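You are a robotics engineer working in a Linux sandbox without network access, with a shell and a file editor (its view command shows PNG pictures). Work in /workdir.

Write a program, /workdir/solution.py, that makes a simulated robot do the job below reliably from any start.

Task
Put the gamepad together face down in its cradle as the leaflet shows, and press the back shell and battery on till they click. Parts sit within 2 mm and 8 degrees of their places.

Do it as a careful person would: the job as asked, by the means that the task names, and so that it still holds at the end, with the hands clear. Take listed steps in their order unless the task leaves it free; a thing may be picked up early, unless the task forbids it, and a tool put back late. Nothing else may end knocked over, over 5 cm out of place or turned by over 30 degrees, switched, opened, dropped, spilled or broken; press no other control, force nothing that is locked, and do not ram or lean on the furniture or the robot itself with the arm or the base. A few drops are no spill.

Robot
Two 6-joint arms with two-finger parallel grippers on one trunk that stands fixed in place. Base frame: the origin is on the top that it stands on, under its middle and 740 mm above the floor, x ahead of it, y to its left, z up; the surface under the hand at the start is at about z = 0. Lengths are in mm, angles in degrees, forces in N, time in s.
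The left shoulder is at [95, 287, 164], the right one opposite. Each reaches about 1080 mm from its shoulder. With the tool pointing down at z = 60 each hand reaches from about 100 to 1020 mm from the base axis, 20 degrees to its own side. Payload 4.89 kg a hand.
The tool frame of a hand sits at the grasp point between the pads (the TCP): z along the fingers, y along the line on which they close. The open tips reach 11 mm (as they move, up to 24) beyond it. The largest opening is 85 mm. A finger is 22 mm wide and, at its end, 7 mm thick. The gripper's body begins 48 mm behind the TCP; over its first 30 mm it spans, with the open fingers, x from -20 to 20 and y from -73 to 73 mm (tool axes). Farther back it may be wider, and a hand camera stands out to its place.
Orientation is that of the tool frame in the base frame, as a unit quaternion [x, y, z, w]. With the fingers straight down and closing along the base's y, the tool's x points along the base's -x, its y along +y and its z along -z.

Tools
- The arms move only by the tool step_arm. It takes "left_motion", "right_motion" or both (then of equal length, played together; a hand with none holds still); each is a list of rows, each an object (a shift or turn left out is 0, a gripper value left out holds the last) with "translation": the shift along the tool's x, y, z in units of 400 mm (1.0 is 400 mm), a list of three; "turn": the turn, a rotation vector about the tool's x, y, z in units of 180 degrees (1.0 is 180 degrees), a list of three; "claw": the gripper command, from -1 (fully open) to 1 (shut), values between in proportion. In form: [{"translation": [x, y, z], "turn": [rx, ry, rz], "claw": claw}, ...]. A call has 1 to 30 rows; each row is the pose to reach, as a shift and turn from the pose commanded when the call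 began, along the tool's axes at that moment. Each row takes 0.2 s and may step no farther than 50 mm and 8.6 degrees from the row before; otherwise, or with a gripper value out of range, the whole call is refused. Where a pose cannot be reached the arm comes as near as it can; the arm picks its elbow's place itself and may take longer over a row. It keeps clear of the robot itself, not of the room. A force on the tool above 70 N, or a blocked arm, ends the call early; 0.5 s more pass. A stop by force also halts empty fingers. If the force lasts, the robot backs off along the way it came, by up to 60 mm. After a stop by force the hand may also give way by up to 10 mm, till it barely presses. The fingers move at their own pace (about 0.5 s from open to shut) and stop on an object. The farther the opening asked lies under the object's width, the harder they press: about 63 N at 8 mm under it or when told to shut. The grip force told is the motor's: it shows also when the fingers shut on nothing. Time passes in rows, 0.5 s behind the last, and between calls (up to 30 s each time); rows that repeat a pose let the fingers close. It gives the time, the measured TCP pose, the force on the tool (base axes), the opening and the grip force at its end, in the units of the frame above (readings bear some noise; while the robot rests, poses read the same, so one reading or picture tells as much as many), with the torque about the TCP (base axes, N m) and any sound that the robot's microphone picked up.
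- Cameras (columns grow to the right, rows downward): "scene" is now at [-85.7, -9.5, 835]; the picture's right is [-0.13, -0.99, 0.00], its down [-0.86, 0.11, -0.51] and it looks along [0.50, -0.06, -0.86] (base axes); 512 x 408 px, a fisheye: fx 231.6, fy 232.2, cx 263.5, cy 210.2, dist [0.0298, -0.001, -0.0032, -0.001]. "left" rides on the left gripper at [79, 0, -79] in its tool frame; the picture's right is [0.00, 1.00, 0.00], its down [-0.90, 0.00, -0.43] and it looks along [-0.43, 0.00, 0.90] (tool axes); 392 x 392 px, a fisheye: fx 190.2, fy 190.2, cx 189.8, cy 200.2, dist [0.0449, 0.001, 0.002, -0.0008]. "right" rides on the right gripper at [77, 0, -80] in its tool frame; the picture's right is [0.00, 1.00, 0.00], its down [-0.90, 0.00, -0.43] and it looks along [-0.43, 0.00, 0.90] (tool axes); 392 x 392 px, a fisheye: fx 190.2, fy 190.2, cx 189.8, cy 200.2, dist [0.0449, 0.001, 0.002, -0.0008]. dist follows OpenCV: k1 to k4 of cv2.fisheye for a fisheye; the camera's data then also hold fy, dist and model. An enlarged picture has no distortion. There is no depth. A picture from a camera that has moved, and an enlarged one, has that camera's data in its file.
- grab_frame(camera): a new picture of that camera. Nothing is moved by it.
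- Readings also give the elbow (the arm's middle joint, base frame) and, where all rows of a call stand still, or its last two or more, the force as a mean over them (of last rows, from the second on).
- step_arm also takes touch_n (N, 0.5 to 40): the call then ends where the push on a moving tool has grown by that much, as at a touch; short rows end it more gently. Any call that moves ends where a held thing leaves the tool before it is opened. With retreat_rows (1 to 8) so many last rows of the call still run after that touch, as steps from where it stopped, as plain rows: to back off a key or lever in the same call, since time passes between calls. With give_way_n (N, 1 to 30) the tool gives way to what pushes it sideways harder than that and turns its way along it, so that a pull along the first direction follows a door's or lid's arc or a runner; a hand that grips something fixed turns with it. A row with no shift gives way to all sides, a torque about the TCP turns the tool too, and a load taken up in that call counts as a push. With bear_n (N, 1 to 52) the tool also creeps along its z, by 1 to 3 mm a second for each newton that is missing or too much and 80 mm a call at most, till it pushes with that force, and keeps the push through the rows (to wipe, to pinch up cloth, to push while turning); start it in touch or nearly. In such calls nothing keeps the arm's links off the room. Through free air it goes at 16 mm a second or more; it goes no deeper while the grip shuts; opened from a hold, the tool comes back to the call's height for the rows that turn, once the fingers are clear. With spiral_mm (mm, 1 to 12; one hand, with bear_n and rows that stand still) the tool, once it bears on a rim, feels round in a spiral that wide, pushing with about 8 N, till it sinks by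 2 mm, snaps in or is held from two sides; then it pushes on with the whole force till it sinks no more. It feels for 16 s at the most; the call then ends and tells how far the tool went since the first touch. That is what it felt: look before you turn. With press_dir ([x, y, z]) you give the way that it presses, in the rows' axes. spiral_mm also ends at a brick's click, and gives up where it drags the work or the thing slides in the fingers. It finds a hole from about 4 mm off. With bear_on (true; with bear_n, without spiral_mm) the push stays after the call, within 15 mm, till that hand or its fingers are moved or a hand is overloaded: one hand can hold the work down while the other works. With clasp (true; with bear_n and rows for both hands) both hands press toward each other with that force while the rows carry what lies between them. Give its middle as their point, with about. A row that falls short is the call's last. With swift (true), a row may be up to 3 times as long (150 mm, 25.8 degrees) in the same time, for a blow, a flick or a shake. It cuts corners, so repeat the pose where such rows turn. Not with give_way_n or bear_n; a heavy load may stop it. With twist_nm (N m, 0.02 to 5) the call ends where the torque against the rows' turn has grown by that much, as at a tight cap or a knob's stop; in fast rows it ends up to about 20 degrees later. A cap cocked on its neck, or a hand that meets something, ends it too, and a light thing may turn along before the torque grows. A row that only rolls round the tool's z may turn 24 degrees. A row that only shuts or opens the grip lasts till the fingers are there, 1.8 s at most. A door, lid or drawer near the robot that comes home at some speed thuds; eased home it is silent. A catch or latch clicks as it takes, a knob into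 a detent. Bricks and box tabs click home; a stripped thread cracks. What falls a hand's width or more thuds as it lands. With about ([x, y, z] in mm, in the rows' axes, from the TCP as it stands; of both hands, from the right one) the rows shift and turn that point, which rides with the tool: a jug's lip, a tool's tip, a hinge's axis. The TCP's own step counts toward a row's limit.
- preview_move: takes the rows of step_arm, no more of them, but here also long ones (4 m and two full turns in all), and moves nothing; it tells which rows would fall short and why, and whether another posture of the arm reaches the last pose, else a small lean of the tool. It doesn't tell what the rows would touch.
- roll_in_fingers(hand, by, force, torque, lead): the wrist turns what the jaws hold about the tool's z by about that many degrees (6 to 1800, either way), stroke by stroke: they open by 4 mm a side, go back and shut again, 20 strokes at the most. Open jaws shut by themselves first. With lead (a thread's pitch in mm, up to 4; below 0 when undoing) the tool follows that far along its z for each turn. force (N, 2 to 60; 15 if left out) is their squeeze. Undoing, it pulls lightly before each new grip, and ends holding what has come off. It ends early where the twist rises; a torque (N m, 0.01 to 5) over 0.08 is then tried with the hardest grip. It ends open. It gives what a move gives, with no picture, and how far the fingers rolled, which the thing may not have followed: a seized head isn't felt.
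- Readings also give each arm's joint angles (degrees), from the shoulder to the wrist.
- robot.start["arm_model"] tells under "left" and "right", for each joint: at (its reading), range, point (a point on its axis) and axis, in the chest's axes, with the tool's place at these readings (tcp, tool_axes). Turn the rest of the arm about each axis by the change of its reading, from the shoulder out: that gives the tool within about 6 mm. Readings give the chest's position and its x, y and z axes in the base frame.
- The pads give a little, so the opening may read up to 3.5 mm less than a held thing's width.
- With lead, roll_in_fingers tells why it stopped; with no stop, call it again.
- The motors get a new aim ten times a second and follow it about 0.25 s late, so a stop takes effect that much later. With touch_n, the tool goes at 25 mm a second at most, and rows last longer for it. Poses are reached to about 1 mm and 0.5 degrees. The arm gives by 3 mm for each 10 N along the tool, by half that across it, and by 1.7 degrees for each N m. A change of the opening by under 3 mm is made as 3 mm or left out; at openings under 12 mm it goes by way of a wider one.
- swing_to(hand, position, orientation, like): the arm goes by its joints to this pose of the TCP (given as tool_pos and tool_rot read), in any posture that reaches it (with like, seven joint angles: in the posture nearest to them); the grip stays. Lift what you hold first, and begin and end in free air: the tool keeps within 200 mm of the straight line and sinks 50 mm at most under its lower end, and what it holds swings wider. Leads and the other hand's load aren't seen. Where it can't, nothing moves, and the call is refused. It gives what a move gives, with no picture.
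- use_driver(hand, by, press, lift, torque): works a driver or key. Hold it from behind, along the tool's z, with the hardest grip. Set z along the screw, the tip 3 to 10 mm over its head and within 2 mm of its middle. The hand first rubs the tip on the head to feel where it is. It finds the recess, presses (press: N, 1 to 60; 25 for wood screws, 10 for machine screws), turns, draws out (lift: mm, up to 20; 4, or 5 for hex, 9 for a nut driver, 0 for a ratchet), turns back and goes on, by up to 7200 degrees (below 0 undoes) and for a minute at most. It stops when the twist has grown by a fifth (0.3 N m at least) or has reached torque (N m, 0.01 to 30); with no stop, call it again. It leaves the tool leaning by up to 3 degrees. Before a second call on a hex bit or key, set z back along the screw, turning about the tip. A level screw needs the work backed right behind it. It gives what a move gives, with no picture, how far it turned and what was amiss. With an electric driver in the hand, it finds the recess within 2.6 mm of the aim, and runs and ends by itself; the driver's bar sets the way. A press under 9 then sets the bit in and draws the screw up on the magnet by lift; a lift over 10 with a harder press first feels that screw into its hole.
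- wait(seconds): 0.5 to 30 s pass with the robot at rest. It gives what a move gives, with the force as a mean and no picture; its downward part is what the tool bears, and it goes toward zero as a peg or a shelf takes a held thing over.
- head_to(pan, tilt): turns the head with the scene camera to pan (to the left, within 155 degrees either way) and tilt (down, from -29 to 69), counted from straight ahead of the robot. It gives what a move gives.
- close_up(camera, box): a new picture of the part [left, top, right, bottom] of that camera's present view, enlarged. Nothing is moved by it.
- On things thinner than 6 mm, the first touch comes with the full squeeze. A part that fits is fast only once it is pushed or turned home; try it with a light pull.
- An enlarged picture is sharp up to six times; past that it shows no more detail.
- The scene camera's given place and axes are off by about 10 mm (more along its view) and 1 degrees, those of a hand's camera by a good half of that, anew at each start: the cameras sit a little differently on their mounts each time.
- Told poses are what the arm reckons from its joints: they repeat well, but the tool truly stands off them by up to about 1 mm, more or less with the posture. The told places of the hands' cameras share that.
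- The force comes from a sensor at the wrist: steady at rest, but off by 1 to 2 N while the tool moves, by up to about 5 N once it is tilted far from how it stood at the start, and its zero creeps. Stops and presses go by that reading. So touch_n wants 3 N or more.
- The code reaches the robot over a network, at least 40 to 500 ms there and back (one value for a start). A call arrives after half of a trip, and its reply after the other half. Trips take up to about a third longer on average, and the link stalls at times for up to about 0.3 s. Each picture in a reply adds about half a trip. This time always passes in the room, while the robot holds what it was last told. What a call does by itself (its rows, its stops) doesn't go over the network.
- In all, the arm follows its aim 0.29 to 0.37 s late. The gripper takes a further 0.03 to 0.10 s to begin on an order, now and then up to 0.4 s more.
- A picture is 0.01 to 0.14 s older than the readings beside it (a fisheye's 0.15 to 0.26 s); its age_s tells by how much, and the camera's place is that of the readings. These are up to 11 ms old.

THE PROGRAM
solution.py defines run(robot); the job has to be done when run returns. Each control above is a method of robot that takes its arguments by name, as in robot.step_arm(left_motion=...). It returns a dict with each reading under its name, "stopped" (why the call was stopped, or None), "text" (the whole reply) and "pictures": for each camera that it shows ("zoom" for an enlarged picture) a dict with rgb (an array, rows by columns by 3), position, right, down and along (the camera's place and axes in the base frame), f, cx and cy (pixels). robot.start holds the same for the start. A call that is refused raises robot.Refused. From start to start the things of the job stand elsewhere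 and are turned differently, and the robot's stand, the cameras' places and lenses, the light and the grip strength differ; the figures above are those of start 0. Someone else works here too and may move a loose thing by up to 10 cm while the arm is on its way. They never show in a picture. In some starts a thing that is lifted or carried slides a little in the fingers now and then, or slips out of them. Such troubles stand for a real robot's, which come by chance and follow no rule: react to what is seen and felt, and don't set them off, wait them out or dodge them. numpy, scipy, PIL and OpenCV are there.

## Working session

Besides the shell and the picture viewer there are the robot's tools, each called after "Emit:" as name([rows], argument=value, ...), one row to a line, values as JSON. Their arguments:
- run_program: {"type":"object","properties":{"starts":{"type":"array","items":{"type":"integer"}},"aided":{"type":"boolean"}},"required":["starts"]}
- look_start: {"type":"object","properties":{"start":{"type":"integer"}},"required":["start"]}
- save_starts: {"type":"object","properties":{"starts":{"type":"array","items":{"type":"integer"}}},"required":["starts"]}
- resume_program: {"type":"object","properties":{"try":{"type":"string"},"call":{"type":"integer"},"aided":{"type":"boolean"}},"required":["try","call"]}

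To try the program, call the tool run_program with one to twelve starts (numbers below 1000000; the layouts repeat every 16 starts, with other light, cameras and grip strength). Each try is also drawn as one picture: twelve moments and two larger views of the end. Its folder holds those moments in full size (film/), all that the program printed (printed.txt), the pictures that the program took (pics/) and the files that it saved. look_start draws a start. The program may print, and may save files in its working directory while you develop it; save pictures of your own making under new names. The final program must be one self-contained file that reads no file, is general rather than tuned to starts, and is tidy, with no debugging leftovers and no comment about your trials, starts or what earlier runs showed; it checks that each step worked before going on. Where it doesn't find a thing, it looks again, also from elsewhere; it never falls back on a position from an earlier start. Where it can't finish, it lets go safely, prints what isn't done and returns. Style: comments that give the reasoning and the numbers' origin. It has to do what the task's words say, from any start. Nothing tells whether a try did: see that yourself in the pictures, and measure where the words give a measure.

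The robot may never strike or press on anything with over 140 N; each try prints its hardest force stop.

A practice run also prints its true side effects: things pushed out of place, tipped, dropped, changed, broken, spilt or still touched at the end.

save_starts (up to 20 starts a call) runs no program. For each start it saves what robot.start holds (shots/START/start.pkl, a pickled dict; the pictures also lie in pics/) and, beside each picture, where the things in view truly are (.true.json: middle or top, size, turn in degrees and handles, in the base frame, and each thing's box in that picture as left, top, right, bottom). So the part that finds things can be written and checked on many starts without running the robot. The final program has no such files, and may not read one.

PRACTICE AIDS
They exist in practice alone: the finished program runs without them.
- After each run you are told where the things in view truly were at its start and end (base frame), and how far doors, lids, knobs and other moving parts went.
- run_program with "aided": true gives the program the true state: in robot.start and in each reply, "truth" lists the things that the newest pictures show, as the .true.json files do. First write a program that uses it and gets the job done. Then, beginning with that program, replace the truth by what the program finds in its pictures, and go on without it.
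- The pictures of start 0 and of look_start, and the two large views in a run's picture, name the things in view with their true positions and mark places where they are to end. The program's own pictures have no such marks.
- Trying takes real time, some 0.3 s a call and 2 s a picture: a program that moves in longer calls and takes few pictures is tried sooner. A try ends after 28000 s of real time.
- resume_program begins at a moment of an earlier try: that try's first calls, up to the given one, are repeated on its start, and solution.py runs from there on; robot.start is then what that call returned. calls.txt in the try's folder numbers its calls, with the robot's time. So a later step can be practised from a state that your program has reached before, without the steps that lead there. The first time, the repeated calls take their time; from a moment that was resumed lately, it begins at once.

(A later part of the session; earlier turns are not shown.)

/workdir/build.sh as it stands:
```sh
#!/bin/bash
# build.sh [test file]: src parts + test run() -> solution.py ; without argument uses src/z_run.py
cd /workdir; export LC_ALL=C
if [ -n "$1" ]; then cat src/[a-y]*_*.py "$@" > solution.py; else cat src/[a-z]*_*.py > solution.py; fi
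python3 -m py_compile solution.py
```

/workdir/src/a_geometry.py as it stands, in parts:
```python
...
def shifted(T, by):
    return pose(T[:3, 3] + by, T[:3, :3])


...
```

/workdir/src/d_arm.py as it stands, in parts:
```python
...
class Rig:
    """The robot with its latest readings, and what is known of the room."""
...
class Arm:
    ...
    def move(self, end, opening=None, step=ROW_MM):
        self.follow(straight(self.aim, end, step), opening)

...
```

Emit:
run_program(starts=[64015,96003,112008,128010,144013,176001,192002,208004,224005,240006,256009,272011])

```text
start 64015: the program ran to its end; ended at 1550 s after 817 calls; force stops 0; side effects: none; picture: runs/062_start64015/film.png
truly, at the start (base frame, mm): gamepad face shell middle [386.0, 123.0, 26.0], turned 94.0 degrees; cross key middle [244.0, 308.0, 6.0], turned -146.0 degrees; pink gamepad button middle [176.0, 95.0, 6.0], turned 140.0 degrees; blue gamepad button middle [358.0, 318.0, 6.0], turned -150.0 degrees; white gamepad button middle [291.0, 132.0, 16.0], turned -132.0 degrees; shoulder key middle [181.0, 166.0, 6.0], turned 91.0 degrees; small vibration motor middle [322.0, 245.0, 19.0], turned -19.0 degrees; small vibration motor middle [295.0, 285.0, 19.0], turned 53.0 degrees; rubber contact pad middle [228.0, -145.0, 21.0], turned -90.0 degrees; rubber contact pad middle [228.0, -210.0, 21.0], turned -90.0 degrees; gamepad circuit board middle [300.0, -210.0, 23.0], turned -90.0 degrees; gamepad back shell middle [395.0, -210.0, 19.0], turned -90.0 degrees; clip-on battery middle [370.0, -34.0, 17.0], turned -108.0 degrees; gamepad leaflet middle [610.0, 33.0, 133.0], turned -89.0 degrees; fuses case middle [667.0, 342.0, 32.0], turned -92.0 degrees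; hinges case middle [657.0, -515.0, 32.0], turned -95.0 degrees
truly, at the end (base frame, mm): gamepad face shell middle [256.0, -10.0, 33.0], turned -90.0 degrees; cross key middle [261.0, -58.0, 26.0], turned 90.0 degrees; pink gamepad button middle [249.0, 37.0, 26.0], turned 69.0 degrees; blue gamepad button middle [261.0, 25.0, 26.0], turned 123.0 degrees; white gamepad button middle [273.0, -10.0, 26.0], turned 49.0 degrees; shoulder key middle [292.0, -50.0, 30.0], turned -90.0 degrees; shoulder key middle [293.0, 30.0, 30.0], turned -90.0 degrees; small vibration motor middle [229.0, 43.0, 34.0], turned -123.0 degrees; small vibration motor middle [229.0, -64.0, 34.0], turned -21.0 degrees; rubber contact pad middle [262.0, 38.0, 35.0], turned -180.0 degrees; gamepad circuit board middle [263.0, -11.0, 41.0], turned -90.0 degrees; gamepad back shell middle [256.0, -10.0, 42.0], turned -90.0 degrees; clip-on battery middle [268.0, -10.0, 55.0], turned -90.0 degrees; gamepad kit board middle [320.0, -10.0, 10.0], turned -90.0 degrees; gamepad cradle middle [255.0, -10.0, 20.0], turned -90.0 degrees; gamepad leaflet middle [610.0, 33.0, 133.0], turned -89.0 degrees
cross key: as the cross key sits in the fingers, they have no room at its seat
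battery: stopped in row 7 (right hand): the held thing left the tool; the commanded pose is now the measured one
The gamepad is put together; the back shell and the battery have clicked.

start 96003: the program ran to its end; ended at 1495 s after 939 calls; force stops 0; side effects: none; picture: runs/062_start96003/film.png
truly, at the start (base frame, mm): gamepad face shell middle [390.0, 295.0, 26.0], turned -90.0 degrees; cross key middle [128.0, 259.0, 6.0], turned 19.0 degrees; orange gamepad button middle [225.0, 357.0, 16.0], turned 26.0 degrees; green gamepad button middle [106.0, 98.0, 6.0], turned -147.0 degrees; pink gamepad button middle [254.0, 311.0, 16.0], turned -140.0 degrees; blue gamepad button middle [81.0, 296.0, 6.0], turned -139.0 degrees; white gamepad button middle [265.0, 204.0, 16.0], turned -40.0 degrees; menu key strip middle [228.0, 406.0, 5.0], turned 117.0 degrees; shoulder key middle [318.0, 206.0, 15.0], turned 177.0 degrees; shoulder key middle [12.0, 283.0, 5.0], turned -20.0 degrees; small vibration motor middle [166.0, 150.0, 9.0], turned -78.0 degrees; small vibration motor middle [215.0, 301.0, 19.0], turned 50.0 degrees; rubber contact pad middle [228.0, -45.0, 21.0], turned -90.0 degrees; rubber contact pad middle [228.0, -110.0, 21.0], turned -90.0 degrees; gamepad circuit board middle [300.0, -110.0, 23.0], turned -90.0 degrees; gamepad back shell middle [421.0, -74.0, 19.0], turned 96.0 degrees
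truly, at the end (base frame, mm): gamepad face shell middle [256.0, 90.0, 33.0], turned -90.0 degrees; cross key middle [262.0, 42.0, 26.0], turned -89.0 degrees; orange gamepad button middle [274.0, 138.0, 26.0], turned -6.0 degrees; pink gamepad button middle [249.0, 138.0, 26.0], turned 10.0 degrees; white gamepad button middle [274.0, 90.0, 26.0], turned 109.0 degrees; menu key strip middle [253.0, 90.0, 27.0], turned 90.0 degrees; shoulder key middle [293.0, 130.0, 30.0], turned -90.0 degrees; shoulder key middle [292.0, 50.0, 30.0], turned -90.0 degrees; small vibration motor middle [229.0, 143.0, 34.0], turned 102.0 degrees; small vibration motor middle [229.0, 37.0, 34.0], turned -146.0 degrees; rubber contact pad middle [261.0, 42.0, 35.0], turned 0.0 degrees; rubber contact pad middle [261.0, 138.0, 35.0], turned 90.0 degrees; gamepad circuit board middle [263.0, 81.0, 44.0], turned -90.0 degrees; gamepad back shell middle [421.0, -74.0, 19.0], turned 96.0 degrees; clip-on battery middle [436.0, 172.0, 17.0], turned 43.0 degrees; gamepad kit board middle [320.0, 90.0, 10.0], turned -90.0 degrees
cross key: as the cross key sits in the fingers, they have no room at its seat
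circuit board: the circuit board does not go in
Stopped: there is no place to set the circuit board down. Not done: circuit board, back shell, battery.

start 112008: the program ran to its end; ended at 1495 s after 913 calls; force stops 0; side effects: none; picture: runs/062_start112008/film.png
truly, at the start (base frame, mm): gamepad face shell middle [406.0, 223.0, 26.0], turned 80.0 degrees; cross key middle [141.0, 188.0, 6.0], turned 174.0 degrees; orange gamepad button middle [44.0, 155.0, 6.0], turned 29.0 degrees; green gamepad button middle [174.0, 353.0, 6.0], turned -88.0 degrees; pink gamepad button middle [118.0, 100.0, 6.0], turned -84.0 degrees; blue gamepad button middle [62.0, 63.0, 6.0], turned 133.0 degrees; white gamepad button middle [133.0, 28.0, 6.0], turned -53.0 degrees; menu key strip middle [212.0, 173.0, 16.0], turned 160.0 degrees; shoulder key middle [320.0, 354.0, 5.0], turned 151.0 degrees; shoulder key middle [260.0, 271.0, 15.0], turned -112.0 degrees; small vibration motor middle [273.0, 186.0, 19.0], turned 151.0 degrees; small vibration motor middle [163.0, 243.0, 9.0], turned -174.0 degrees; rubber contact pad middle [228.0, -95.0, 21.0], turned -90.0 degrees; rubber contact pad middle [228.0, -160.0, 21.0], turned -90.0 degrees; gamepad circuit board middle [300.0, -160.0, 23.0], turned -90.0 degrees; gamepad back shell middle [417.0, -103.0, 19.0], turned 93.0 degrees
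truly, at the end (base frame, mm): gamepad face shell middle [256.0, 40.0, 33.0], turned -90.0 degrees; green gamepad button middle [262.0, 101.0, 26.0], turned 174.0 degrees; menu key strip middle [251.0, 41.0, 26.0], turned 76.0 degrees; shoulder key middle [293.0, 1.0, 30.0], turned -90.0 degrees; shoulder key middle [293.0, 81.0, 30.0], turned -90.0 degrees; small vibration motor middle [230.0, -12.0, 34.0], turned -97.0 degrees; small vibration motor middle [229.0, 94.0, 34.0], turned -39.0 degrees; gamepad back shell middle [256.0, 40.0, 42.0], turned -90.0 degrees; clip-on battery middle [268.0, 40.0, 55.0], turned 90.0 degrees; gamepad kit board middle [320.0, 40.0, 10.0], turned -90.0 degrees; gamepad cradle middle [255.0, 40.0, 20.0], turned -90.0 degrees; gamepad leaflet middle [589.0, -22.0, 133.0], turned -87.0 degrees
contact pad: stopped in row 5 (right hand): the held thing left the tool; the commanded pose is now the measured one
battery: the battery does not go in
The gamepad is put together; the back shell and the battery have clicked.

start 128010: the program ran to its end; ended at 1054 s after 679 calls; force stops 0; side effects: none; picture: runs/062_start128010/film.png
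truly, at the start (base frame, mm): gamepad face shell middle [390.0, 195.0, 26.0], turned -90.0 degrees; cross key middle [49.0, 129.0, 6.0], turned 137.0 degrees; orange gamepad button middle [95.0, 139.0, 6.0], turned -143.0 degrees; green gamepad button middle [301.0, 240.0, 16.0], turned 36.0 degrees; pink gamepad button middle [177.0, 10.0, 6.0], turned -2.0 degrees; white gamepad button middle [112.0, 4.0, 6.0], turned -1.0 degrees; menu key strip middle [331.0, 298.0, 6.0], turned 175.0 degrees; shoulder key middle [149.0, 232.0, 5.0], turned -2.0 degrees; small vibration motor middle [231.0, 121.0, 19.0], turned 39.0 degrees; small vibration motor middle [265.0, 245.0, 19.0], turned 0.0 degrees; rubber contact pad middle [228.0, -145.0, 21.0], turned -90.0 degrees; rubber contact pad middle [228.0, -210.0, 21.0], turned -90.0 degrees; gamepad circuit board middle [300.0, -210.0, 23.0], turned -90.0 degrees; gamepad back shell middle [395.0, -210.0, 19.0], turned -90.0 degrees; clip-on battery middle [405.0, 42.0, 17.0], turned 51.0 degrees; springs case middle [660.0, 510.0, 32.0], turned -87.0 degrees
truly, at the end (base frame, mm): gamepad face shell middle [255.0, -10.0, 33.0], turned -90.0 degrees; green gamepad button middle [261.0, 50.0, 26.0], turned 118.0 degrees; menu key strip middle [253.0, -10.0, 27.0], turned 90.0 degrees; shoulder key middle [292.0, -50.0, 30.0], turned -90.0 degrees; small vibration motor middle [229.0, -63.0, 34.0], turned 74.0 degrees; gamepad back shell middle [255.0, -10.0, 42.0], turned -90.0 degrees; clip-on battery middle [267.0, -10.0, 55.0], turned 90.0 degrees; gamepad kit board middle [320.0, -10.0, 10.0], turned -90.0 degrees; gamepad cradle middle [255.0, -10.0, 20.0], turned -90.0 degrees; gamepad leaflet middle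 [588.0, 25.0, 133.0], turned -85.0 degrees
The gamepad is put together; the back shell and the battery have clicked.

start 144013: the program ran to its end; ended at 1059 s after 703 calls; force stops 0; side effects: none; picture: runs/062_start144013/film.png
truly, at the start (base frame, mm): gamepad face shell middle [393.0, 158.0, 26.0], turned -90.0 degrees; cross key middle [240.0, 116.0, 16.0], turned -21.0 degrees; orange gamepad button middle [327.0, 310.0, 6.0], turned 9.0 degrees; blue gamepad button middle [162.0, -46.0, 6.0], turned -123.0 degrees; white gamepad button middle [268.0, 315.0, 6.0], turned 6.0 degrees; shoulder key middle [168.0, 312.0, 5.0], turned -88.0 degrees; small vibration motor middle [162.0, 74.0, 9.0], turned 140.0 degrees; small vibration motor middle [176.0, 192.0, 9.0], turned -9.0 degrees; rubber contact pad middle [228.0, -145.0, 21.0], turned -90.0 degrees; rubber contact pad middle [228.0, -210.0, 21.0], turned -90.0 degrees; gamepad circuit board middle [300.0, -210.0, 23.0], turned -90.0 degrees; gamepad back shell middle [395.0, -210.0, 19.0], turned -90.0 degrees; clip-on battery middle [414.0, -66.0, 17.0], turned 75.0 degrees; gamepad leaflet middle [608.0, -34.0, 133.0], turned -90.0 degrees; springs case middle [660.0, 510.0, 32.0], turned -87.0 degrees; fuses case middle [667.0, 342.0, 32.0], turned -92.0 degrees
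truly, at the end (base frame, mm): gamepad face shell middle [255.0, -10.0, 33.0], turned -90.0 degrees; cross key middle [262.0, -58.0, 26.0], turned 179.0 degrees; orange gamepad button middle [274.0, 38.0, 26.0], turned 10.0 degrees; green gamepad button middle [262.0, 51.0, 26.0], turned 79.0 degrees; pink gamepad button middle [249.0, 38.0, 26.0], turned 11.0 degrees; blue gamepad button middle [261.0, 25.0, 26.0], turned 57.0 degrees; white gamepad button middle [273.0, -10.0, 26.0], turned -170.0 degrees; menu key strip middle [253.0, -10.0, 27.0], turned -89.0 degrees; shoulder key middle [172.0, 366.0, 5.0], turned -88.0 degrees; shoulder key middle [292.0, 30.0, 30.0], turned -90.0 degrees; small vibration motor middle [230.0, -63.0, 34.0], turned 141.0 degrees; small vibration motor middle [229.0, 43.0, 34.0], turned 6.0 degrees; rubber contact pad middle [228.0, -145.0, 21.0], turned -90.0 degrees; rubber contact pad middle [228.0, -210.0, 21.0], turned -90.0 degrees; gamepad circuit board middle [300.0, -210.0, 23.0], turned -90.0 degrees; gamepad back shell middle [395.0, -210.0, 19.0], turned -90.0 degrees
cross key: as the cross key sits in the fingers, they have no room at its seat
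shoulder key: the shoulder key is no longer where it was seen
Stopped: the shoulder key is not to be found. Not done: shoulder key, contact pad, contact pad, circuit board, back shell, battery.

start 176001: the program ran to its end; ended at 1366 s after 691 calls; force stops 0; side effects: none; picture: runs/062_start176001/film.png
truly, at the start (base frame, mm): gamepad face shell middle [390.0, 95.0, 26.0], turned -90.0 degrees; cross key middle [297.0, 201.0, 11.0], turned -65.0 degrees; pink gamepad button middle [268.0, 155.0, 16.0], turned -30.0 degrees; blue gamepad button middle [206.0, 178.0, 16.0], turned 63.0 degrees; shoulder key middle [350.0, 203.0, 5.0], turned -147.0 degrees; rubber contact pad middle [228.0, -245.0, 21.0], turned -90.0 degrees; rubber contact pad middle [228.0, -310.0, 21.0], turned -90.0 degrees; gamepad circuit board middle [300.0, -310.0, 23.0], turned -90.0 degrees; gamepad back shell middle [407.0, -300.0, 19.0], turned -91.0 degrees; clip-on battery middle [356.0, -120.0, 17.0], turned -34.0 degrees; fuses case middle [667.0, 242.0, 32.0], turned -92.0 degrees; gamepad leaflet middle [575.0, -163.0, 133.0], turned -92.0 degrees; hinges case middle [657.0, -615.0, 32.0], turned -95.0 degrees; springs case middle [660.0, 410.0, 32.0], turned -87.0 degrees; duster middle [299.0, 335.0, 23.0], its own corners [[287.0, 423.0, 25.0], [280.0, 337.0, 5.0], [260.0, 279.0, 10.0], [378.0, 336.0, 6.0]], 19% lying open; gamepad kit board middle [320.0, -110.0, 10.0], turned -90.0 degrees
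truly, at the end (base frame, mm): gamepad face shell middle [256.0, -110.0, 33.0], turned -90.0 degrees; cross key middle [262.0, -158.0, 26.0], turned 89.0 degrees; pink gamepad button middle [249.0, -62.0, 26.0], turned -57.0 degrees; blue gamepad button middle [262.0, -74.0, 26.0], turned 124.0 degrees; shoulder key middle [292.0, -70.0, 30.0], turned -90.0 degrees; shoulder key middle [292.0, -150.0, 30.0], turned -90.0 degrees; rubber contact pad middle [262.0, -62.0, 35.0], turned -90.0 degrees; gamepad circuit board middle [263.0, -110.0, 41.0], turned -90.0 degrees; gamepad back shell middle [256.0, -110.0, 42.0], turned -90.0 degrees; clip-on battery middle [268.0, -110.0, 55.0], turned -90.0 degrees; gamepad kit board middle [320.0, -110.0, 10.0], turned -90.0 degrees; gamepad cradle middle [255.0, -110.0, 20.0], turned -90.0 degrees; gamepad leaflet middle [575.0, -163.0, 133.0], turned -92.0 degrees; duster middle [299.0, 335.0, 23.0], its own corners [[287.0, 423.0, 25.0], [280.0, 337.0, 5.0], [260.0, 279.0, 10.0], [378.0, 336.0, 6.0]], 19% lying open; rag tub middle [290.0, 335.0, 20.0], turned -90.0 degrees
The gamepad is put together; the back shell and the battery have clicked.

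start 192002: the program ran to its end; ended at 1589 s after 994 calls; force stops 0; side effects: none; picture: runs/062_start192002/film.png
truly, at the start (base frame, mm): gamepad face shell middle [401.0, 214.0, 26.0], turned -80.0 degrees; green gamepad button middle [177.0, 201.0, 6.0], turned 86.0 degrees; pink gamepad button middle [240.0, 262.0, 16.0], turned -132.0 degrees; blue gamepad button middle [138.0, 31.0, 6.0], turned -74.0 degrees; white gamepad button middle [122.0, 306.0, 7.0], turned 137.0 degrees; shoulder key middle [161.0, 134.0, 5.0], turned -176.0 degrees; shoulder key middle [242.0, 194.0, 15.0], turned 42.0 degrees; small vibration motor middle [282.0, 307.0, 8.0], turned 4.0 degrees; small vibration motor middle [300.0, 154.0, 19.0], turned -108.0 degrees; rubber contact pad middle [228.0, -145.0, 21.0], turned -90.0 degrees; rubber contact pad middle [228.0, -210.0, 21.0], turned -90.0 degrees; gamepad circuit board middle [300.0, -210.0, 23.0], turned -90.0 degrees; gamepad back shell middle [395.0, -210.0, 19.0], turned -90.0 degrees; clip-on battery middle [436.0, -56.0, 17.0], turned 85.0 degrees; springs case middle [660.0, 510.0, 32.0], turned -87.0 degrees; gamepad leaflet middle [613.0, -20.0, 133.0], turned -88.0 degrees
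truly, at the end (base frame, mm): gamepad face shell middle [256.0, -10.0, 33.0], turned -90.0 degrees; shoulder key middle [293.0, -50.0, 30.0], turned -90.0 degrees; shoulder key middle [293.0, 30.0, 30.0], turned -90.0 degrees; small vibration motor middle [230.0, -63.0, 34.0], turned 11.0 degrees; small vibration motor middle [229.0, 42.0, 34.0], turned -19.0 degrees; gamepad back shell middle [256.0, -10.0, 42.0], turned -90.0 degrees; clip-on battery middle [268.0, -10.0, 55.0], turned 90.0 degrees; gamepad kit board middle [320.0, -10.0, 10.0], turned -90.0 degrees; gamepad cradle middle [255.0, -10.0, 20.0], turned -90.0 degrees; gamepad leaflet middle [613.0, -20.0, 133.0], turned -88.0 degrees
menu strip: the menu strip has slid too far in the fingers
cross key: as the cross key sits in the fingers, they have no room at its seat
contact pad: stopped in row 4 (right hand): the held thing left the tool; the commanded pose is now the measured one
contact pad: the contact pad is not held as meant
contact pad: the contact pad is not held as meant
The gamepad is put together; the back shell and the battery have clicked.

start 208004: the program ran to its end; ended at 1753 s after 1243 calls; force stops 0; side effects: none; picture: runs/062_start208004/film.png
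truly, at the start (base frame, mm): gamepad face shell middle [390.0, 295.0, 26.0], turned -90.0 degrees; cross key middle [237.0, 223.0, 16.0], turned -122.0 degrees; orange gamepad button middle [140.0, 122.0, 6.0], turned 73.0 degrees; green gamepad button middle [233.0, 401.0, 7.0], turned 167.0 degrees; pink gamepad button middle [364.0, 404.0, 6.0], turned -15.0 degrees; blue gamepad button middle [131.0, 197.0, 6.0], turned -100.0 degrees; white gamepad button middle [-5.0, 214.0, 6.0], turned -81.0 degrees; menu key strip middle [14.0, 163.0, 6.0], turned -17.0 degrees; shoulder key middle [68.0, 129.0, 5.0], turned 97.0 degrees; shoulder key middle [271.0, 352.0, 15.0], turned -90.0 degrees; small vibration motor middle [165.0, 315.0, 9.0], turned -92.0 degrees; small vibration motor middle [176.0, 275.0, 9.0], turned 83.0 degrees; rubber contact pad middle [228.0, -45.0, 21.0], turned -90.0 degrees; rubber contact pad middle [228.0, -110.0, 21.0], turned -90.0 degrees; gamepad circuit board middle [300.0, -110.0, 23.0], turned -90.0 degrees; gamepad back shell middle [395.0, -110.0, 19.0], turned -90.0 degrees
truly, at the end (base frame, mm): gamepad face shell middle [255.0, 90.0, 33.0], turned -90.0 degrees; cross key middle [261.0, 42.0, 26.0], turned 180.0 degrees; green gamepad button middle [262.0, 150.0, 26.0], turned 25.0 degrees; pink gamepad button middle [249.0, 138.0, 26.0], turned 168.0 degrees; shoulder key middle [292.0, 50.0, 30.0], turned -90.0 degrees; shoulder key middle [293.0, 130.0, 30.0], turned -90.0 degrees; small vibration motor middle [228.0, 37.0, 34.0], turned 133.0 degrees; small vibration motor middle [229.0, 143.0, 34.0], turned 82.0 degrees; rubber contact pad middle [261.0, 42.0, 35.0], turned 180.0 degrees; gamepad circuit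 board middle [263.0, 90.0, 41.0], turned -90.0 degrees; gamepad back shell middle [255.0, 90.0, 42.0], turned -90.0 degrees; clip-on battery middle [267.0, 90.0, 55.0], turned 90.0 degrees; gamepad kit board middle [320.0, 90.0, 10.0], turned -90.0 degrees; gamepad cradle middle [255.0, 90.0, 20.0], turned -90.0 degrees; gamepad leaflet middle [614.0, 75.0, 133.0], turned -90.0 degrees
green button: stopped in row 5 (right hand): the held thing left the tool; the commanded pose is now the measured one
green button: stopped in row 20 (right hand): the held thing left the tool; the commanded pose is now the measured one
green button: stopped in row 8 (right hand): the held thing left the tool; the commanded pose is now the measured one
cross key: as the cross key sits in the fingers, they have no room at its seat
The gamepad is put together; the back shell and the battery have clicked.

start 224005: the program ran to its end; ended at 1789 s after 1100 calls; force stops 0; side effects: none; picture: runs/062_start224005/film.png
truly, at the start (base frame, mm): gamepad face shell middle [390.0, 195.0, 26.0], turned -90.0 degrees; cross key middle [140.0, -83.0, 6.0], turned 143.0 degrees; orange gamepad button middle [236.0, 299.0, 7.0], turned -167.0 degrees; blue gamepad button middle [277.0, 315.0, 6.0], turned 2.0 degrees; white gamepad button middle [267.0, 189.0, 16.0], turned -114.0 degrees; shoulder key middle [317.0, 127.0, 15.0], turned -103.0 degrees; small vibration motor middle [169.0, 210.0, 7.0], turned -88.0 degrees; small vibration motor middle [234.0, 224.0, 19.0], turned 55.0 degrees; rubber contact pad middle [228.0, -145.0, 21.0], turned -90.0 degrees; rubber contact pad middle [228.0, -210.0, 21.0], turned -90.0 degrees; gamepad circuit board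 middle [300.0, -210.0, 23.0], turned -90.0 degrees; gamepad back shell middle [395.0, -210.0, 19.0], turned -90.0 degrees; clip-on battery middle [374.0, 70.0, 17.0], turned -83.0 degrees; gamepad leaflet middle [585.0, 11.0, 133.0], turned -86.0 degrees; fuses case middle [667.0, 342.0, 32.0], turned -92.0 degrees; springs case middle [660.0, 510.0, 32.0], turned -87.0 degrees
truly, at the end (base frame, mm): gamepad face shell middle [256.0, -10.0, 33.0], turned -90.0 degrees; orange gamepad button middle [274.0, 38.0, 26.0], turned 56.0 degrees; blue gamepad button middle [261.0, 25.0, 26.0], turned -86.0 degrees; white gamepad button middle [273.0, -10.0, 26.0], turned 34.0 degrees; shoulder key middle [292.0, -50.0, 30.0], turned -90.0 degrees; shoulder key middle [293.0, 29.0, 30.0], turned -90.0 degrees; small vibration motor middle [229.0, 43.0, 34.0], turned -49.0 degrees; gamepad circuit board middle [263.0, -10.0, 41.0], turned -90.0 degrees; gamepad back shell middle [256.0, -10.0, 42.0], turned -90.0 degrees; clip-on battery middle [267.0, -10.0, 55.0], turned -90.0 degrees; gamepad kit board middle [320.0, -10.0, 10.0], turned -90.0 degrees; gamepad cradle middle [255.0, -10.0, 20.0], turned -90.0 degrees; gamepad leaflet middle [585.0, 11.0, 133.0], turned -86.0 degrees
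green button: stopped in row 4 (right hand): the held thing left the tool; the commanded pose is now the measured one
cross key: as the cross key sits in the fingers, they have no room at its seat
The gamepad is put together; the back shell and the battery have clicked.

start 240006: the program ran to its end; ended at 1550 s after 933 calls; force stops 0; side effects: none; picture: runs/062_start240006/film.png
truly, at the start (base frame, mm): gamepad face shell middle [432.0, 109.0, 23.0], turned -95.0 degrees; cross key middle [58.0, -110.0, 6.0], turned 174.0 degrees; orange gamepad button middle [190.0, 228.0, 6.0], turned 105.0 degrees; green gamepad button middle [352.0, 116.0, 16.0], turned -127.0 degrees; pink gamepad button middle [218.0, 128.0, 16.0], turned 88.0 degrees; white gamepad button middle [338.0, 184.0, 16.0], turned -170.0 degrees; menu key strip middle [295.0, 138.0, 16.0], turned 98.0 degrees; shoulder key middle [277.0, 205.0, 5.0], turned -166.0 degrees; small vibration motor middle [169.0, 153.0, 9.0], turned 139.0 degrees; small vibration motor middle [264.0, 154.0, 19.0], turned 110.0 degrees; rubber contact pad middle [228.0, -245.0, 21.0], turned -90.0 degrees; rubber contact pad middle [228.0, -310.0, 21.0], turned -90.0 degrees; gamepad circuit board middle [300.0, -310.0, 23.0], turned -90.0 degrees; gamepad back shell middle [395.0, -310.0, 19.0], turned -90.0 degrees; clip-on battery middle [442.0, -85.0, 17.0], turned -173.0 degrees; gamepad leaflet middle [608.0, -88.0, 133.0], turned -92.0 degrees
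truly, at the end (base frame, mm): gamepad face shell middle [256.0, -111.0, 33.0], turned -90.0 degrees; green gamepad button middle [261.0, -50.0, 26.0], turned -35.0 degrees; pink gamepad button middle [249.0, -62.0, 26.0], turned -123.0 degrees; white gamepad button middle [274.0, -111.0, 26.0], turned -169.0 degrees; menu key strip middle [253.0, -111.0, 27.0], turned -90.0 degrees; shoulder key middle [293.0, -71.0, 30.0], turned -90.0 degrees; shoulder key middle [292.0, -151.0, 30.0], turned -90.0 degrees; small vibration motor middle [230.0, -164.0, 34.0], turned -37.0 degrees; gamepad circuit board middle [263.0, -111.0, 41.0], turned -90.0 degrees; gamepad back shell middle [256.0, -111.0, 42.0], turned -90.0 degrees; clip-on battery middle [268.0, -111.0, 55.0], turned 90.0 degrees; gamepad kit board middle [320.0, -110.0, 10.0], turned -90.0 degrees; gamepad cradle middle [255.0, -110.0, 20.0], turned -90.0 degrees; gamepad leaflet middle [608.0, -88.0, 133.0], turned -92.0 degrees; duster middle [299.0, 335.0, 23.0], its own corners [[287.0, 423.0, 25.0], [280.0, 337.0, 5.0], [260.0, 279.0, 10.0], [378.0, 336.0, 6.0]], 19% lying open; rag tub middle [290.0, 335.0, 20.0], turned -90.0 degrees
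orange button: stopped in row 11 (right hand): the held thing left the tool; the commanded pose is now the measured one
The gamepad is put together; the back shell and the battery have clicked.

start 256009: the program ran to its end; ended at 1083 s after 680 calls; force stops 0; side effects: none; picture: runs/062_start256009/film.png
truly, at the start (base frame, mm): gamepad face shell middle [393.0, 176.0, 26.0], turned 89.0 degrees; orange gamepad button middle [314.0, 236.0, 16.0], turned -147.0 degrees; pink gamepad button middle [309.0, 274.0, 16.0], turned -122.0 degrees; blue gamepad button middle [159.0, 52.0, 6.0], turned 101.0 degrees; menu key strip middle [199.0, 303.0, 6.0], turned 24.0 degrees; shoulder key middle [176.0, 176.0, 5.0], turned 91.0 degrees; shoulder key middle [214.0, 182.0, 15.0], turned -33.0 degrees; small vibration motor middle [260.0, 303.0, 9.0], turned 7.0 degrees; rubber contact pad middle [228.0, -145.0, 21.0], turned -90.0 degrees; rubber contact pad middle [228.0, -210.0, 21.0], turned -90.0 degrees; gamepad circuit board middle [300.0, -210.0, 23.0], turned -90.0 degrees; gamepad back shell middle [395.0, -210.0, 19.0], turned -90.0 degrees; clip-on battery middle [371.0, 26.0, 17.0], turned -147.0 degrees; hinges case middle [657.0, -515.0, 32.0], turned -95.0 degrees; gamepad leaflet middle [597.0, -7.0, 133.0], turned -83.0 degrees; fuses case middle [667.0, 342.0, 32.0], turned -92.0 degrees
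truly, at the end (base frame, mm): gamepad face shell middle [256.0, -10.0, 33.0], turned -90.0 degrees; orange gamepad button middle [275.0, 38.0, 26.0], turned -147.0 degrees; pink gamepad button middle [250.0, 38.0, 26.0], turned 57.0 degrees; blue gamepad button middle [262.0, 25.0, 26.0], turned -52.0 degrees; menu key strip middle [255.0, -12.0, 26.0], turned 74.0 degrees; shoulder key middle [293.0, -51.0, 30.0], turned -90.0 degrees; shoulder key middle [293.0, 29.0, 30.0], turned -90.0 degrees; small vibration motor middle [229.0, 42.0, 34.0], turned -97.0 degrees; rubber contact pad middle [262.0, -58.0, 35.0], turned 90.0 degrees; rubber contact pad middle [262.0, 38.0, 35.0], turned 89.0 degrees; gamepad circuit board middle [263.0, -11.0, 41.0], turned -90.0 degrees; gamepad back shell middle [256.0, -10.0, 42.0], turned -90.0 degrees; clip-on battery middle [268.0, -10.0, 55.0], turned -90.0 degrees; gamepad kit board middle [320.0, -10.0, 10.0], turned -90.0 degrees; gamepad cradle middle [255.0, -10.0, 20.0], turned -90.0 degrees; gamepad leaflet middle [597.0, -7.0, 133.0], turned -83.0 degrees
green button: the green button is not held as meant
The gamepad is put together; the back shell and the battery have clicked.

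start 272011: the program ran to its end; ended at 1816 s after 980 calls; force stops 0; side effects: none; picture: runs/062_start272011/film.png
truly, at the start (base frame, mm): gamepad face shell middle [402.0, 126.0, 26.0], turned -79.0 degrees; cross key middle [240.0, 209.0, 16.0], turned -97.0 degrees; pink gamepad button middle [341.0, 268.0, 6.0], turned -57.0 degrees; blue gamepad button middle [176.0, 88.0, 6.0], turned 158.0 degrees; white gamepad button middle [300.0, 70.0, 16.0], turned 65.0 degrees; shoulder key middle [201.0, 264.0, 5.0], turned 30.0 degrees; shoulder key middle [179.0, 215.0, 11.0], turned -2.0 degrees; small vibration motor middle [340.0, 228.0, 19.0], turned -178.0 degrees; small vibration motor middle [155.0, 279.0, 9.0], turned -6.0 degrees; rubber contact pad middle [228.0, -195.0, 21.0], turned -90.0 degrees; rubber contact pad middle [228.0, -260.0, 21.0], turned -90.0 degrees; gamepad circuit board middle [300.0, -260.0, 23.0], turned -90.0 degrees; gamepad back shell middle [395.0, -260.0, 19.0], turned -90.0 degrees; clip-on battery middle [412.0, -111.0, 17.0], turned -127.0 degrees; gamepad leaflet middle [587.0, -130.0, 133.0], turned -90.0 degrees; fuses case middle [667.0, 292.0, 32.0], turned -92.0 degrees
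truly, at the end (base frame, mm): gamepad face shell middle [256.0, -60.0, 33.0], turned -90.0 degrees; cross key middle [262.0, -108.0, 26.0], turned -90.0 degrees; pink gamepad button middle [249.0, -12.0, 26.0], turned 124.0 degrees; blue gamepad button middle [262.0, -25.0, 26.0], turned 157.0 degrees; white gamepad button middle [274.0, -60.0, 26.0], turned -116.0 degrees; shoulder key middle [293.0, -100.0, 30.0], turned -89.0 degrees; shoulder key middle [293.0, -20.0, 30.0], turned -90.0 degrees; small vibration motor middle [229.0, -7.0, 34.0], turned 99.0 degrees; small vibration motor middle [229.0, -113.0, 34.0], turned -127.0 degrees; rubber contact pad middle [262.0, -12.0, 35.0], turned 90.0 degrees; gamepad circuit board middle [263.0, -60.0, 41.0], turned -90.0 degrees; gamepad back shell middle [256.0, -60.0, 42.0], turned -90.0 degrees; clip-on battery middle [268.0, -60.0, 55.0], turned -90.0 degrees; gamepad kit board middle [320.0, -60.0, 10.0], turned -90.0 degrees; gamepad cradle middle [255.0, -60.0, 20.0], turned -90.0 degrees; gamepad leaflet middle [587.0, -130.0, 133.0], turned -90.0 degrees
face shell: the face shell does not go in
cross key: as the cross key sits in the fingers, they have no room at its seat
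motor: it is no longer seen in its seat
motor: it is no longer seen in its seat
The gamepad is put together; the back shell and the battery have clicked.
```

```bash
cd /workdir; cat > sheet.py <<'E'
import cv2,numpy as np,glob,sys,os
def sheet(d,names,out='a',cols=4,size=392):
    ims=[]
    for n in names:
        f=glob.glob('%s/pics/%03d_*.png'%(d,n))[0]
        im=cv2.resize(cv2.imread(f),(size,size),interpolation=cv2.INTER_AREA); cv2.putText(im,str(n),(3,13),0,.45,(0,255,255),1); ims.append(im)
    ims+=[ims[0]*0]*(-len(ims)%cols)
    cv2.imwrite('v/%s.png'%out,np.vstack([np.hstack(ims[i:i+cols]) for i in range(0,len(ims),cols)]))
def nums(d): return sorted({int(os.path.basename(f).split('_')[0]) for f in glob.glob(d+'/pics/*.png')})
if __name__=='__main__':
    d=glob.glob('runs/%s'%sys.argv[1].replace(':','_start'))[0]
    a,b=int(sys.argv[2]),int(sys.argv[3]); ns=[n for n in nums(d) if a<=n<=b]
    if len(sys.argv)>6 and sys.argv[6]=='pairs': ns=[n for n in ns if n-1 in ns]
    print(ns); sheet(d,ns,'a',int(sys.argv[4]),int(sys.argv[5]))
E
python3 sheet.py 062:256009 280 800 7 220 pairs
```

```text
[303, 312, 335, 355, 378, 404, 431, 442, 464, 473, 495, 504, 527, 536, 540, 563, 572, 595, 604, 608, 630, 639, 643, 665, 674, 706, 720]
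```

View /workdir/v/a.png

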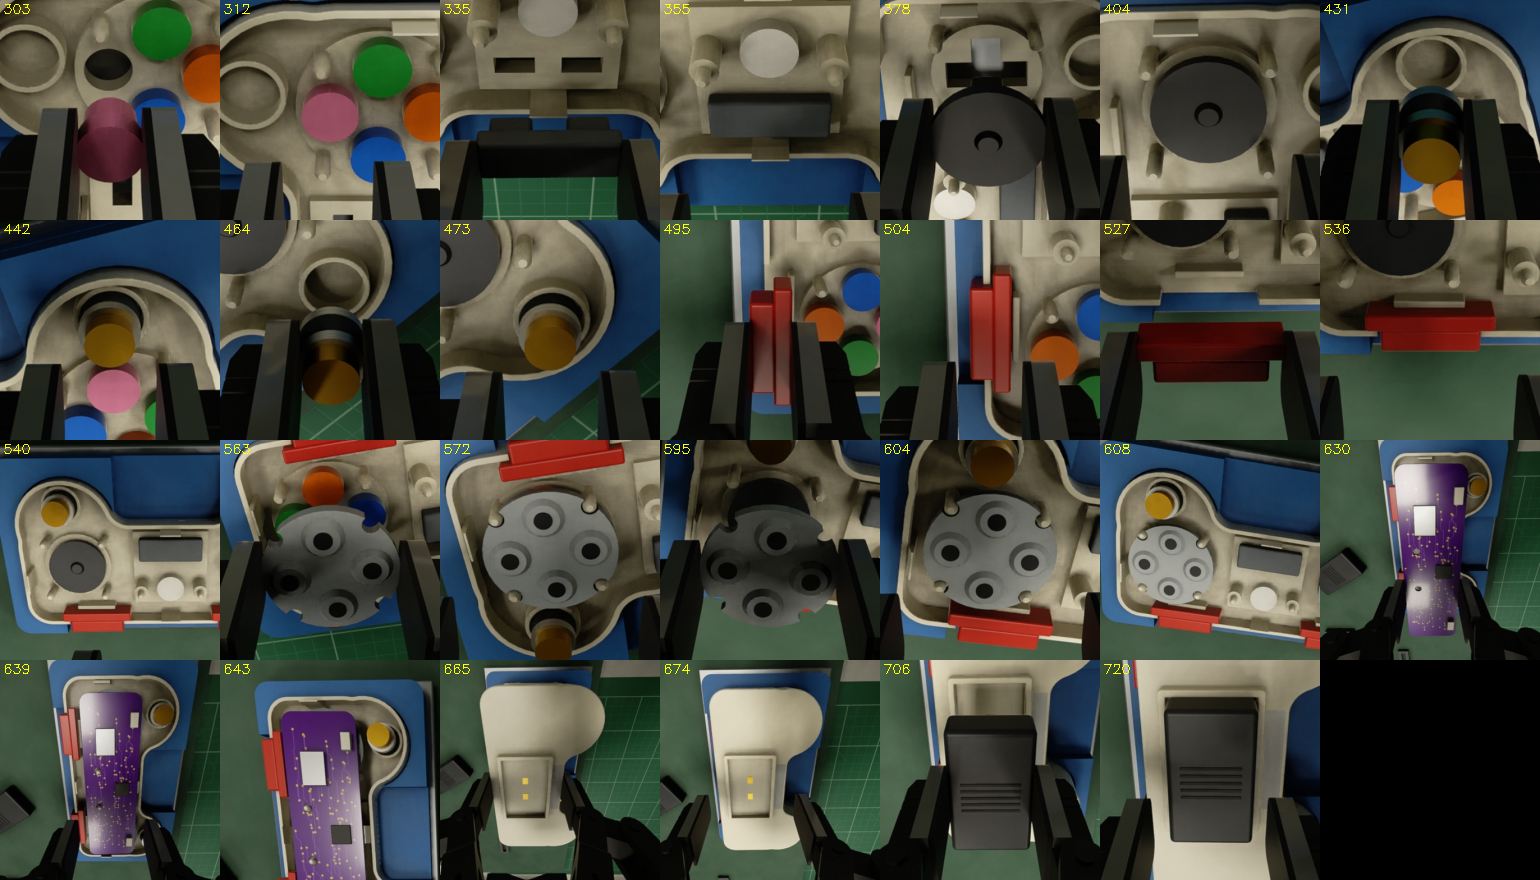

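```bash
cd /workdir && awk 'NR>=570 {printf "%s:%s(%.1f) ", $1, substr($4,1,4), $2-p} {p=$2}' runs/062_start256009/calls.txt; cat > solution.py <<'E'
def run(robot):
    s = robot.start
    print({k: s[k] for k in ('right_tool_pos', 'right_force', 'right_grip_width')}, s.get('stopped'), s['text'].partition('heard')[2])
    for cam in ('right', 'scene'):
        for t in robot.grab_frame(camera=cam).get('truth', []):
            if any(w in t['name'] for w in ('strip', 'back shell', 'circuit')):
                print(cam, t)
E
```

```text
570:prev(3.9) 571:step(3.5) 572:swin(1.0) 573:clos(0.0) 574:step(4.7) 575:step(1.5) 576:step(2.1) 577:prev(0.1) 578:step(2.6) 579:swin(0.9) 580:clos(0.1) 581:clos(0.1) 582:step(1.3) 583:step(1.9) 584:swin(1.0) 585:step(1.3) 586:step(3.0) 587:step(1.5) 588:step(2.1) 589:clos(0.1) 590:clos(0.1) 591:prev(0.8) 592:step(1.8) 593:clos(0.0) 594:clos(0.1) 595:prev(3.4) 596:step(3.1) 597:clos(0.1) 598:prev(0.1) 599:step(2.2) 600:clos(0.0) 601:prev(0.2) 602:step(2.3) 603:clos(0.1) 604:prev(2.7) 605:step(2.4) 606:swin(0.9) 607:clos(0.1) 608:step(5.0) 609:step(1.4) 610:step(2.1) 611:prev(0.1) 612:step(2.8) 613:swin(0.9) 614:clos(0.1) 615:clos(0.0) 616:step(1.4) 617:step(1.9) 618:swin(1.0) 619:step(1.3) 620:step(3.0) 621:step(1.2) 622:step(2.1) 623:clos(0.1) 624:clos(0.1) 625:prev(0.6) 626:step(1.6) 627:step(2.6) 628:step(4.5) 629:step(1.6) 630:step(1.5) 631:step(1.5) 632:step(2.2) 633:swin(0.9) 634:step(1.8) 635:prev(8.4) 636:step(2.2) 637:clos(0.1) 638:prev(0.1) 639:step(2.0) 640:clos(0.0) 641:prev(0.2) 642:step(2.1) 643:clos(0.1) 644:prev(3.9) 645:step(2.9) 646:swin(1.0) 647:clos(0.0) 648:step(4.6) 649:step(1.4) 650:step(2.1) 651:prev(0.1) 652:step(3.0) 653:swin(0.9) 654:clos(0.1) 655:clos(0.1) 656:step(1.3) 657:step(1.9) 658:swin(1.0) 659:step(1.3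) 660:step(2.0) 661:step(1.4) 662:step(1.3) 663:swin(0.9) 664:step(1.4) 665:step(2.4) 666:step(1.3) 667:step(2.2) 668:clos(0.0) 669:clos(0.2) 670:prev(0.6) 671:step(1.3) 672:step(2.6) 673:step(4.6) 674:step(1.5) 675:step(2.2) 676:swin(0.9) 677:step(1.7) 678:step(1.0) 679:prev(0.1) 680:step(3.7) 
```

Emit:
resume_program(try="062_start256009", call=628, aided=true)

```text
start 256009: the program ran to its end; ended at 1000 s after 2 calls; force stops 0; side effects: gp rear is still touched; picture: runs/063_start256009/film.png
truly, at the start (base frame, mm): gamepad face shell middle [393.0, 176.0, 26.0], turned 89.0 degrees; orange gamepad button middle [314.0, 236.0, 16.0], turned -147.0 degrees; pink gamepad button middle [309.0, 274.0, 16.0], turned -122.0 degrees; blue gamepad button middle [159.0, 52.0, 6.0], turned 101.0 degrees; menu key strip middle [199.0, 303.0, 6.0], turned 24.0 degrees; shoulder key middle [176.0, 176.0, 5.0], turned 91.0 degrees; shoulder key middle [214.0, 182.0, 15.0], turned -33.0 degrees; small vibration motor middle [260.0, 303.0, 9.0], turned 7.0 degrees; rubber contact pad middle [228.0, -145.0, 21.0], turned -90.0 degrees; rubber contact pad middle [228.0, -210.0, 21.0], turned -90.0 degrees; gamepad circuit board middle [300.0, -210.0, 23.0], turned -90.0 degrees; gamepad back shell middle [395.0, -210.0, 19.0], turned -90.0 degrees; clip-on battery middle [371.0, 26.0, 17.0], turned -147.0 degrees; hinges case middle [657.0, -515.0, 32.0], turned -95.0 degrees; gamepad leaflet middle [597.0, -7.0, 133.0], turned -83.0 degrees; fuses case middle [667.0, 342.0, 32.0], turned -92.0 degrees
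truly, at the end (base frame, mm): gamepad face shell middle [256.0, -10.0, 33.0], turned -90.0 degrees; orange gamepad button middle [275.0, 38.0, 26.0], turned -147.0 degrees; pink gamepad button middle [250.0, 38.0, 26.0], turned 57.0 degrees; blue gamepad button middle [262.0, 25.0, 26.0], turned -52.0 degrees; menu key strip middle [252.0, -10.0, 27.0], turned 90.0 degrees; shoulder key middle [293.0, -50.0, 30.0], turned -90.0 degrees; shoulder key middle [293.0, 30.0, 30.0], turned -90.0 degrees; small vibration motor middle [229.0, 42.0, 34.0], turned -97.0 degrees; rubber contact pad middle [262.0, -58.0, 35.0], turned 91.0 degrees; rubber contact pad middle [262.0, 38.0, 35.0], turned 89.0 degrees; gamepad circuit board middle [263.0, -11.0, 41.0], turned -90.0 degrees; gamepad back shell middle [256.0, -10.0, 43.0], turned -90.0 degrees; clip-on battery middle [371.0, 26.0, 17.0], turned -147.0 degrees; gamepad cradle middle [255.0, -10.0, 20.0], turned -90.0 degrees; gamepad kit board middle [320.0, -10.0, 10.0], turned -90.0 degrees; gamepad leaflet middle [597.0, -7.0, 133.0], turned -83.0 degrees
{'right_tool_pos': [268.1, -9.6, 72.4], 'right_force': [-1.7, -0.3, 4.8], 'right_grip_width': 0.0} None 
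right {'name': 'menu key strip', 'centre': [252.0, -10.0, 27.0], 'size': [32.0, 12.0, 12.0], 'yaw': 90.0, 'tilt': 0, 'foot_top_z': [21.0, 33.0]}
right {'name': 'gamepad circuit board', 'centre': [263.0, -11.0, 41.0], 'size': [132.0, 40.0, 5.0], 'yaw': -90.0, 'tilt': 2, 'foot_top_z': [38.0, 44.0]}
right {'name': 'gamepad back shell', 'centre': [256.0, -10.0, 43.0], 'size': [152.0, 78.0, 18.0], 'yaw': -90.0, 'tilt': 0, 'foot_top_z': [34.0, 53.0]}
scene {'name': 'menu key strip', 'centre': [252.0, -10.0, 27.0], 'size': [32.0, 12.0, 12.0], 'yaw': 90.0, 'tilt': 0, 'foot_top_z': [21.0, 33.0]}
scene {'name': 'gamepad circuit board', 'centre': [263.0, -11.0, 41.0], 'size': [132.0, 40.0, 5.0], 'yaw': -90.0, 'tilt': 2, 'foot_top_z': [38.0, 44.0]}
scene {'name': 'gamepad back shell', 'centre': [256.0, -10.0, 43.0], 'size': [152.0, 78.0, 18.0], 'yaw': -90.0, 'tilt': 0, 'foot_top_z': [34.0, 53.0]}
```

Emit:
resume_program(try="062_start256009", call=632, aided=true)

```text
start 256009: the program ran to its end; ended at 1006 s after 2 calls; force stops 0; side effects: none; picture: runs/064_start256009/film.png
truly, at the start (base frame, mm): gamepad face shell middle [393.0, 176.0, 26.0], turned 89.0 degrees; orange gamepad button middle [314.0, 236.0, 16.0], turned -147.0 degrees; pink gamepad button middle [309.0, 274.0, 16.0], turned -122.0 degrees; blue gamepad button middle [159.0, 52.0, 6.0], turned 101.0 degrees; menu key strip middle [199.0, 303.0, 6.0], turned 24.0 degrees; shoulder key middle [176.0, 176.0, 5.0], turned 91.0 degrees; shoulder key middle [214.0, 182.0, 15.0], turned -33.0 degrees; small vibration motor middle [260.0, 303.0, 9.0], turned 7.0 degrees; rubber contact pad middle [228.0, -145.0, 21.0], turned -90.0 degrees; rubber contact pad middle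 [228.0, -210.0, 21.0], turned -90.0 degrees; gamepad circuit board middle [300.0, -210.0, 23.0], turned -90.0 degrees; gamepad back shell middle [395.0, -210.0, 19.0], turned -90.0 degrees; clip-on battery middle [371.0, 26.0, 17.0], turned -147.0 degrees; hinges case middle [657.0, -515.0, 32.0], turned -95.0 degrees; gamepad leaflet middle [597.0, -7.0, 133.0], turned -83.0 degrees; fuses case middle [667.0, 342.0, 32.0], turned -92.0 degrees
truly, at the end (base frame, mm): gamepad face shell middle [256.0, -10.0, 33.0], turned -90.0 degrees; shoulder key middle [293.0, -50.0, 30.0], turned -90.0 degrees; gamepad back shell middle [256.0, -10.0, 42.0], turned -90.0 degrees; clip-on battery middle [371.0, 26.0, 17.0], turned -147.0 degrees; gamepad cradle middle [255.0, -10.0, 20.0], turned -90.0 degrees; gamepad kit board middle [320.0, -10.0, 10.0], turned -90.0 degrees; gamepad leaflet middle [597.0, -7.0, 133.0], turned -83.0 degrees
{'right_tool_pos': [267.3, -9.9, 101.3], 'right_force': [-0.5, 0.8, -1.1], 'right_grip_width': 0.0} None 
right {'name': 'gamepad back shell', 'centre': [256.0, -10.0, 42.0], 'size': [152.0, 78.0, 18.0], 'yaw': -90.0, 'tilt': 0, 'foot_top_z': [33.0, 52.0]}
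scene {'name': 'gamepad back shell', 'centre': [256.0, -10.0, 42.0], 'size': [152.0, 78.0, 18.0], 'yaw': -90.0, 'tilt': 0, 'foot_top_z': [33.0, 52.0]}
```

```bash
cd /workdir; cat > /tmp/t_probe.py <<'E'
def tell(robot, what):
    seen = {}
    for cam in ('right', 'scene'):
        for t in robot.grab_frame(camera=cam).get('truth', []):
            if any(w in t['name'] for w in ('strip', 'back shell', 'circuit')):
                seen[t['name']] = '%s yaw %s tilt %s %s' % (t['centre'], t['yaw'], t['tilt'], t['foot_top_z'])
    print(what, seen)


def run(robot):
    np.set_printoptions(suppress=True, precision=2, linewidth=150)
    g = robot.grab_frame(camera='right')['pictures']['right']; robot.start['pictures'] = {'left': g, 'right': g}
    rig = Rig(robot); arm = rig.right
    tell(robot, 'start')
    arm.move(shifted(arm.aim, np.array([0, 0, 80.])))
    tell(robot, 'up')
    arm.move(shifted(arm.aim, np.array([120, 0, 60.])))
    tell(robot, 'away')
E
./build.sh /tmp/t_probe.py
```

```text
(no output)
```

Emit:
resume_program(try="062_start256009", call=632, aided=true)

```text
start 256009: the program ran to its end; ended at 1010 s after 9 calls; force stops 0; side effects: none; picture: runs/065_start256009/film.png
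truly, at the start (base frame, mm): gamepad face shell middle [393.0, 176.0, 26.0], turned 89.0 degrees; orange gamepad button middle [314.0, 236.0, 16.0], turned -147.0 degrees; pink gamepad button middle [309.0, 274.0, 16.0], turned -122.0 degrees; blue gamepad button middle [159.0, 52.0, 6.0], turned 101.0 degrees; menu key strip middle [199.0, 303.0, 6.0], turned 24.0 degrees; shoulder key middle [176.0, 176.0, 5.0], turned 91.0 degrees; shoulder key middle [214.0, 182.0, 15.0], turned -33.0 degrees; small vibration motor middle [260.0, 303.0, 9.0], turned 7.0 degrees; rubber contact pad middle [228.0, -145.0, 21.0], turned -90.0 degrees; rubber contact pad middle [228.0, -210.0, 21.0], turned -90.0 degrees; gamepad circuit board middle [300.0, -210.0, 23.0], turned -90.0 degrees; gamepad back shell middle [395.0, -210.0, 19.0], turned -90.0 degrees; clip-on battery middle [371.0, 26.0, 17.0], turned -147.0 degrees; hinges case middle [657.0, -515.0, 32.0], turned -95.0 degrees; gamepad leaflet middle [597.0, -7.0, 133.0], turned -83.0 degrees; fuses case middle [667.0, 342.0, 32.0], turned -92.0 degrees
truly, at the end (base frame, mm): gamepad face shell middle [256.0, -10.0, 33.0], turned -90.0 degrees; shoulder key middle [293.0, -50.0, 30.0], turned -90.0 degrees; shoulder key middle [293.0, 30.0, 30.0], turned -90.0 degrees; gamepad back shell middle [256.0, -10.0, 42.0], turned -90.0 degrees; clip-on battery middle [371.0, 26.0, 17.0], turned -147.0 degrees; gamepad kit board middle [320.0, -10.0, 10.0], turned -90.0 degrees; gamepad leaflet middle [597.0, -7.0, 133.0], turned -83.0 degrees; gamepad cradle middle [255.0, -10.0, 20.0], turned -90.0 degrees
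start {'gamepad back shell': '[256.0, -10.0, 42.0] yaw -90.0 tilt 0 [33.0, 52.0]'}
up {'gamepad back shell': '[256.0, -10.0, 42.0] yaw -90.0 tilt 0 [33.0, 52.0]'}
away {'gamepad back shell': '[256.0, -10.0, 42.0] yaw -90.0 tilt 0 [33.0, 52.0]'}
```

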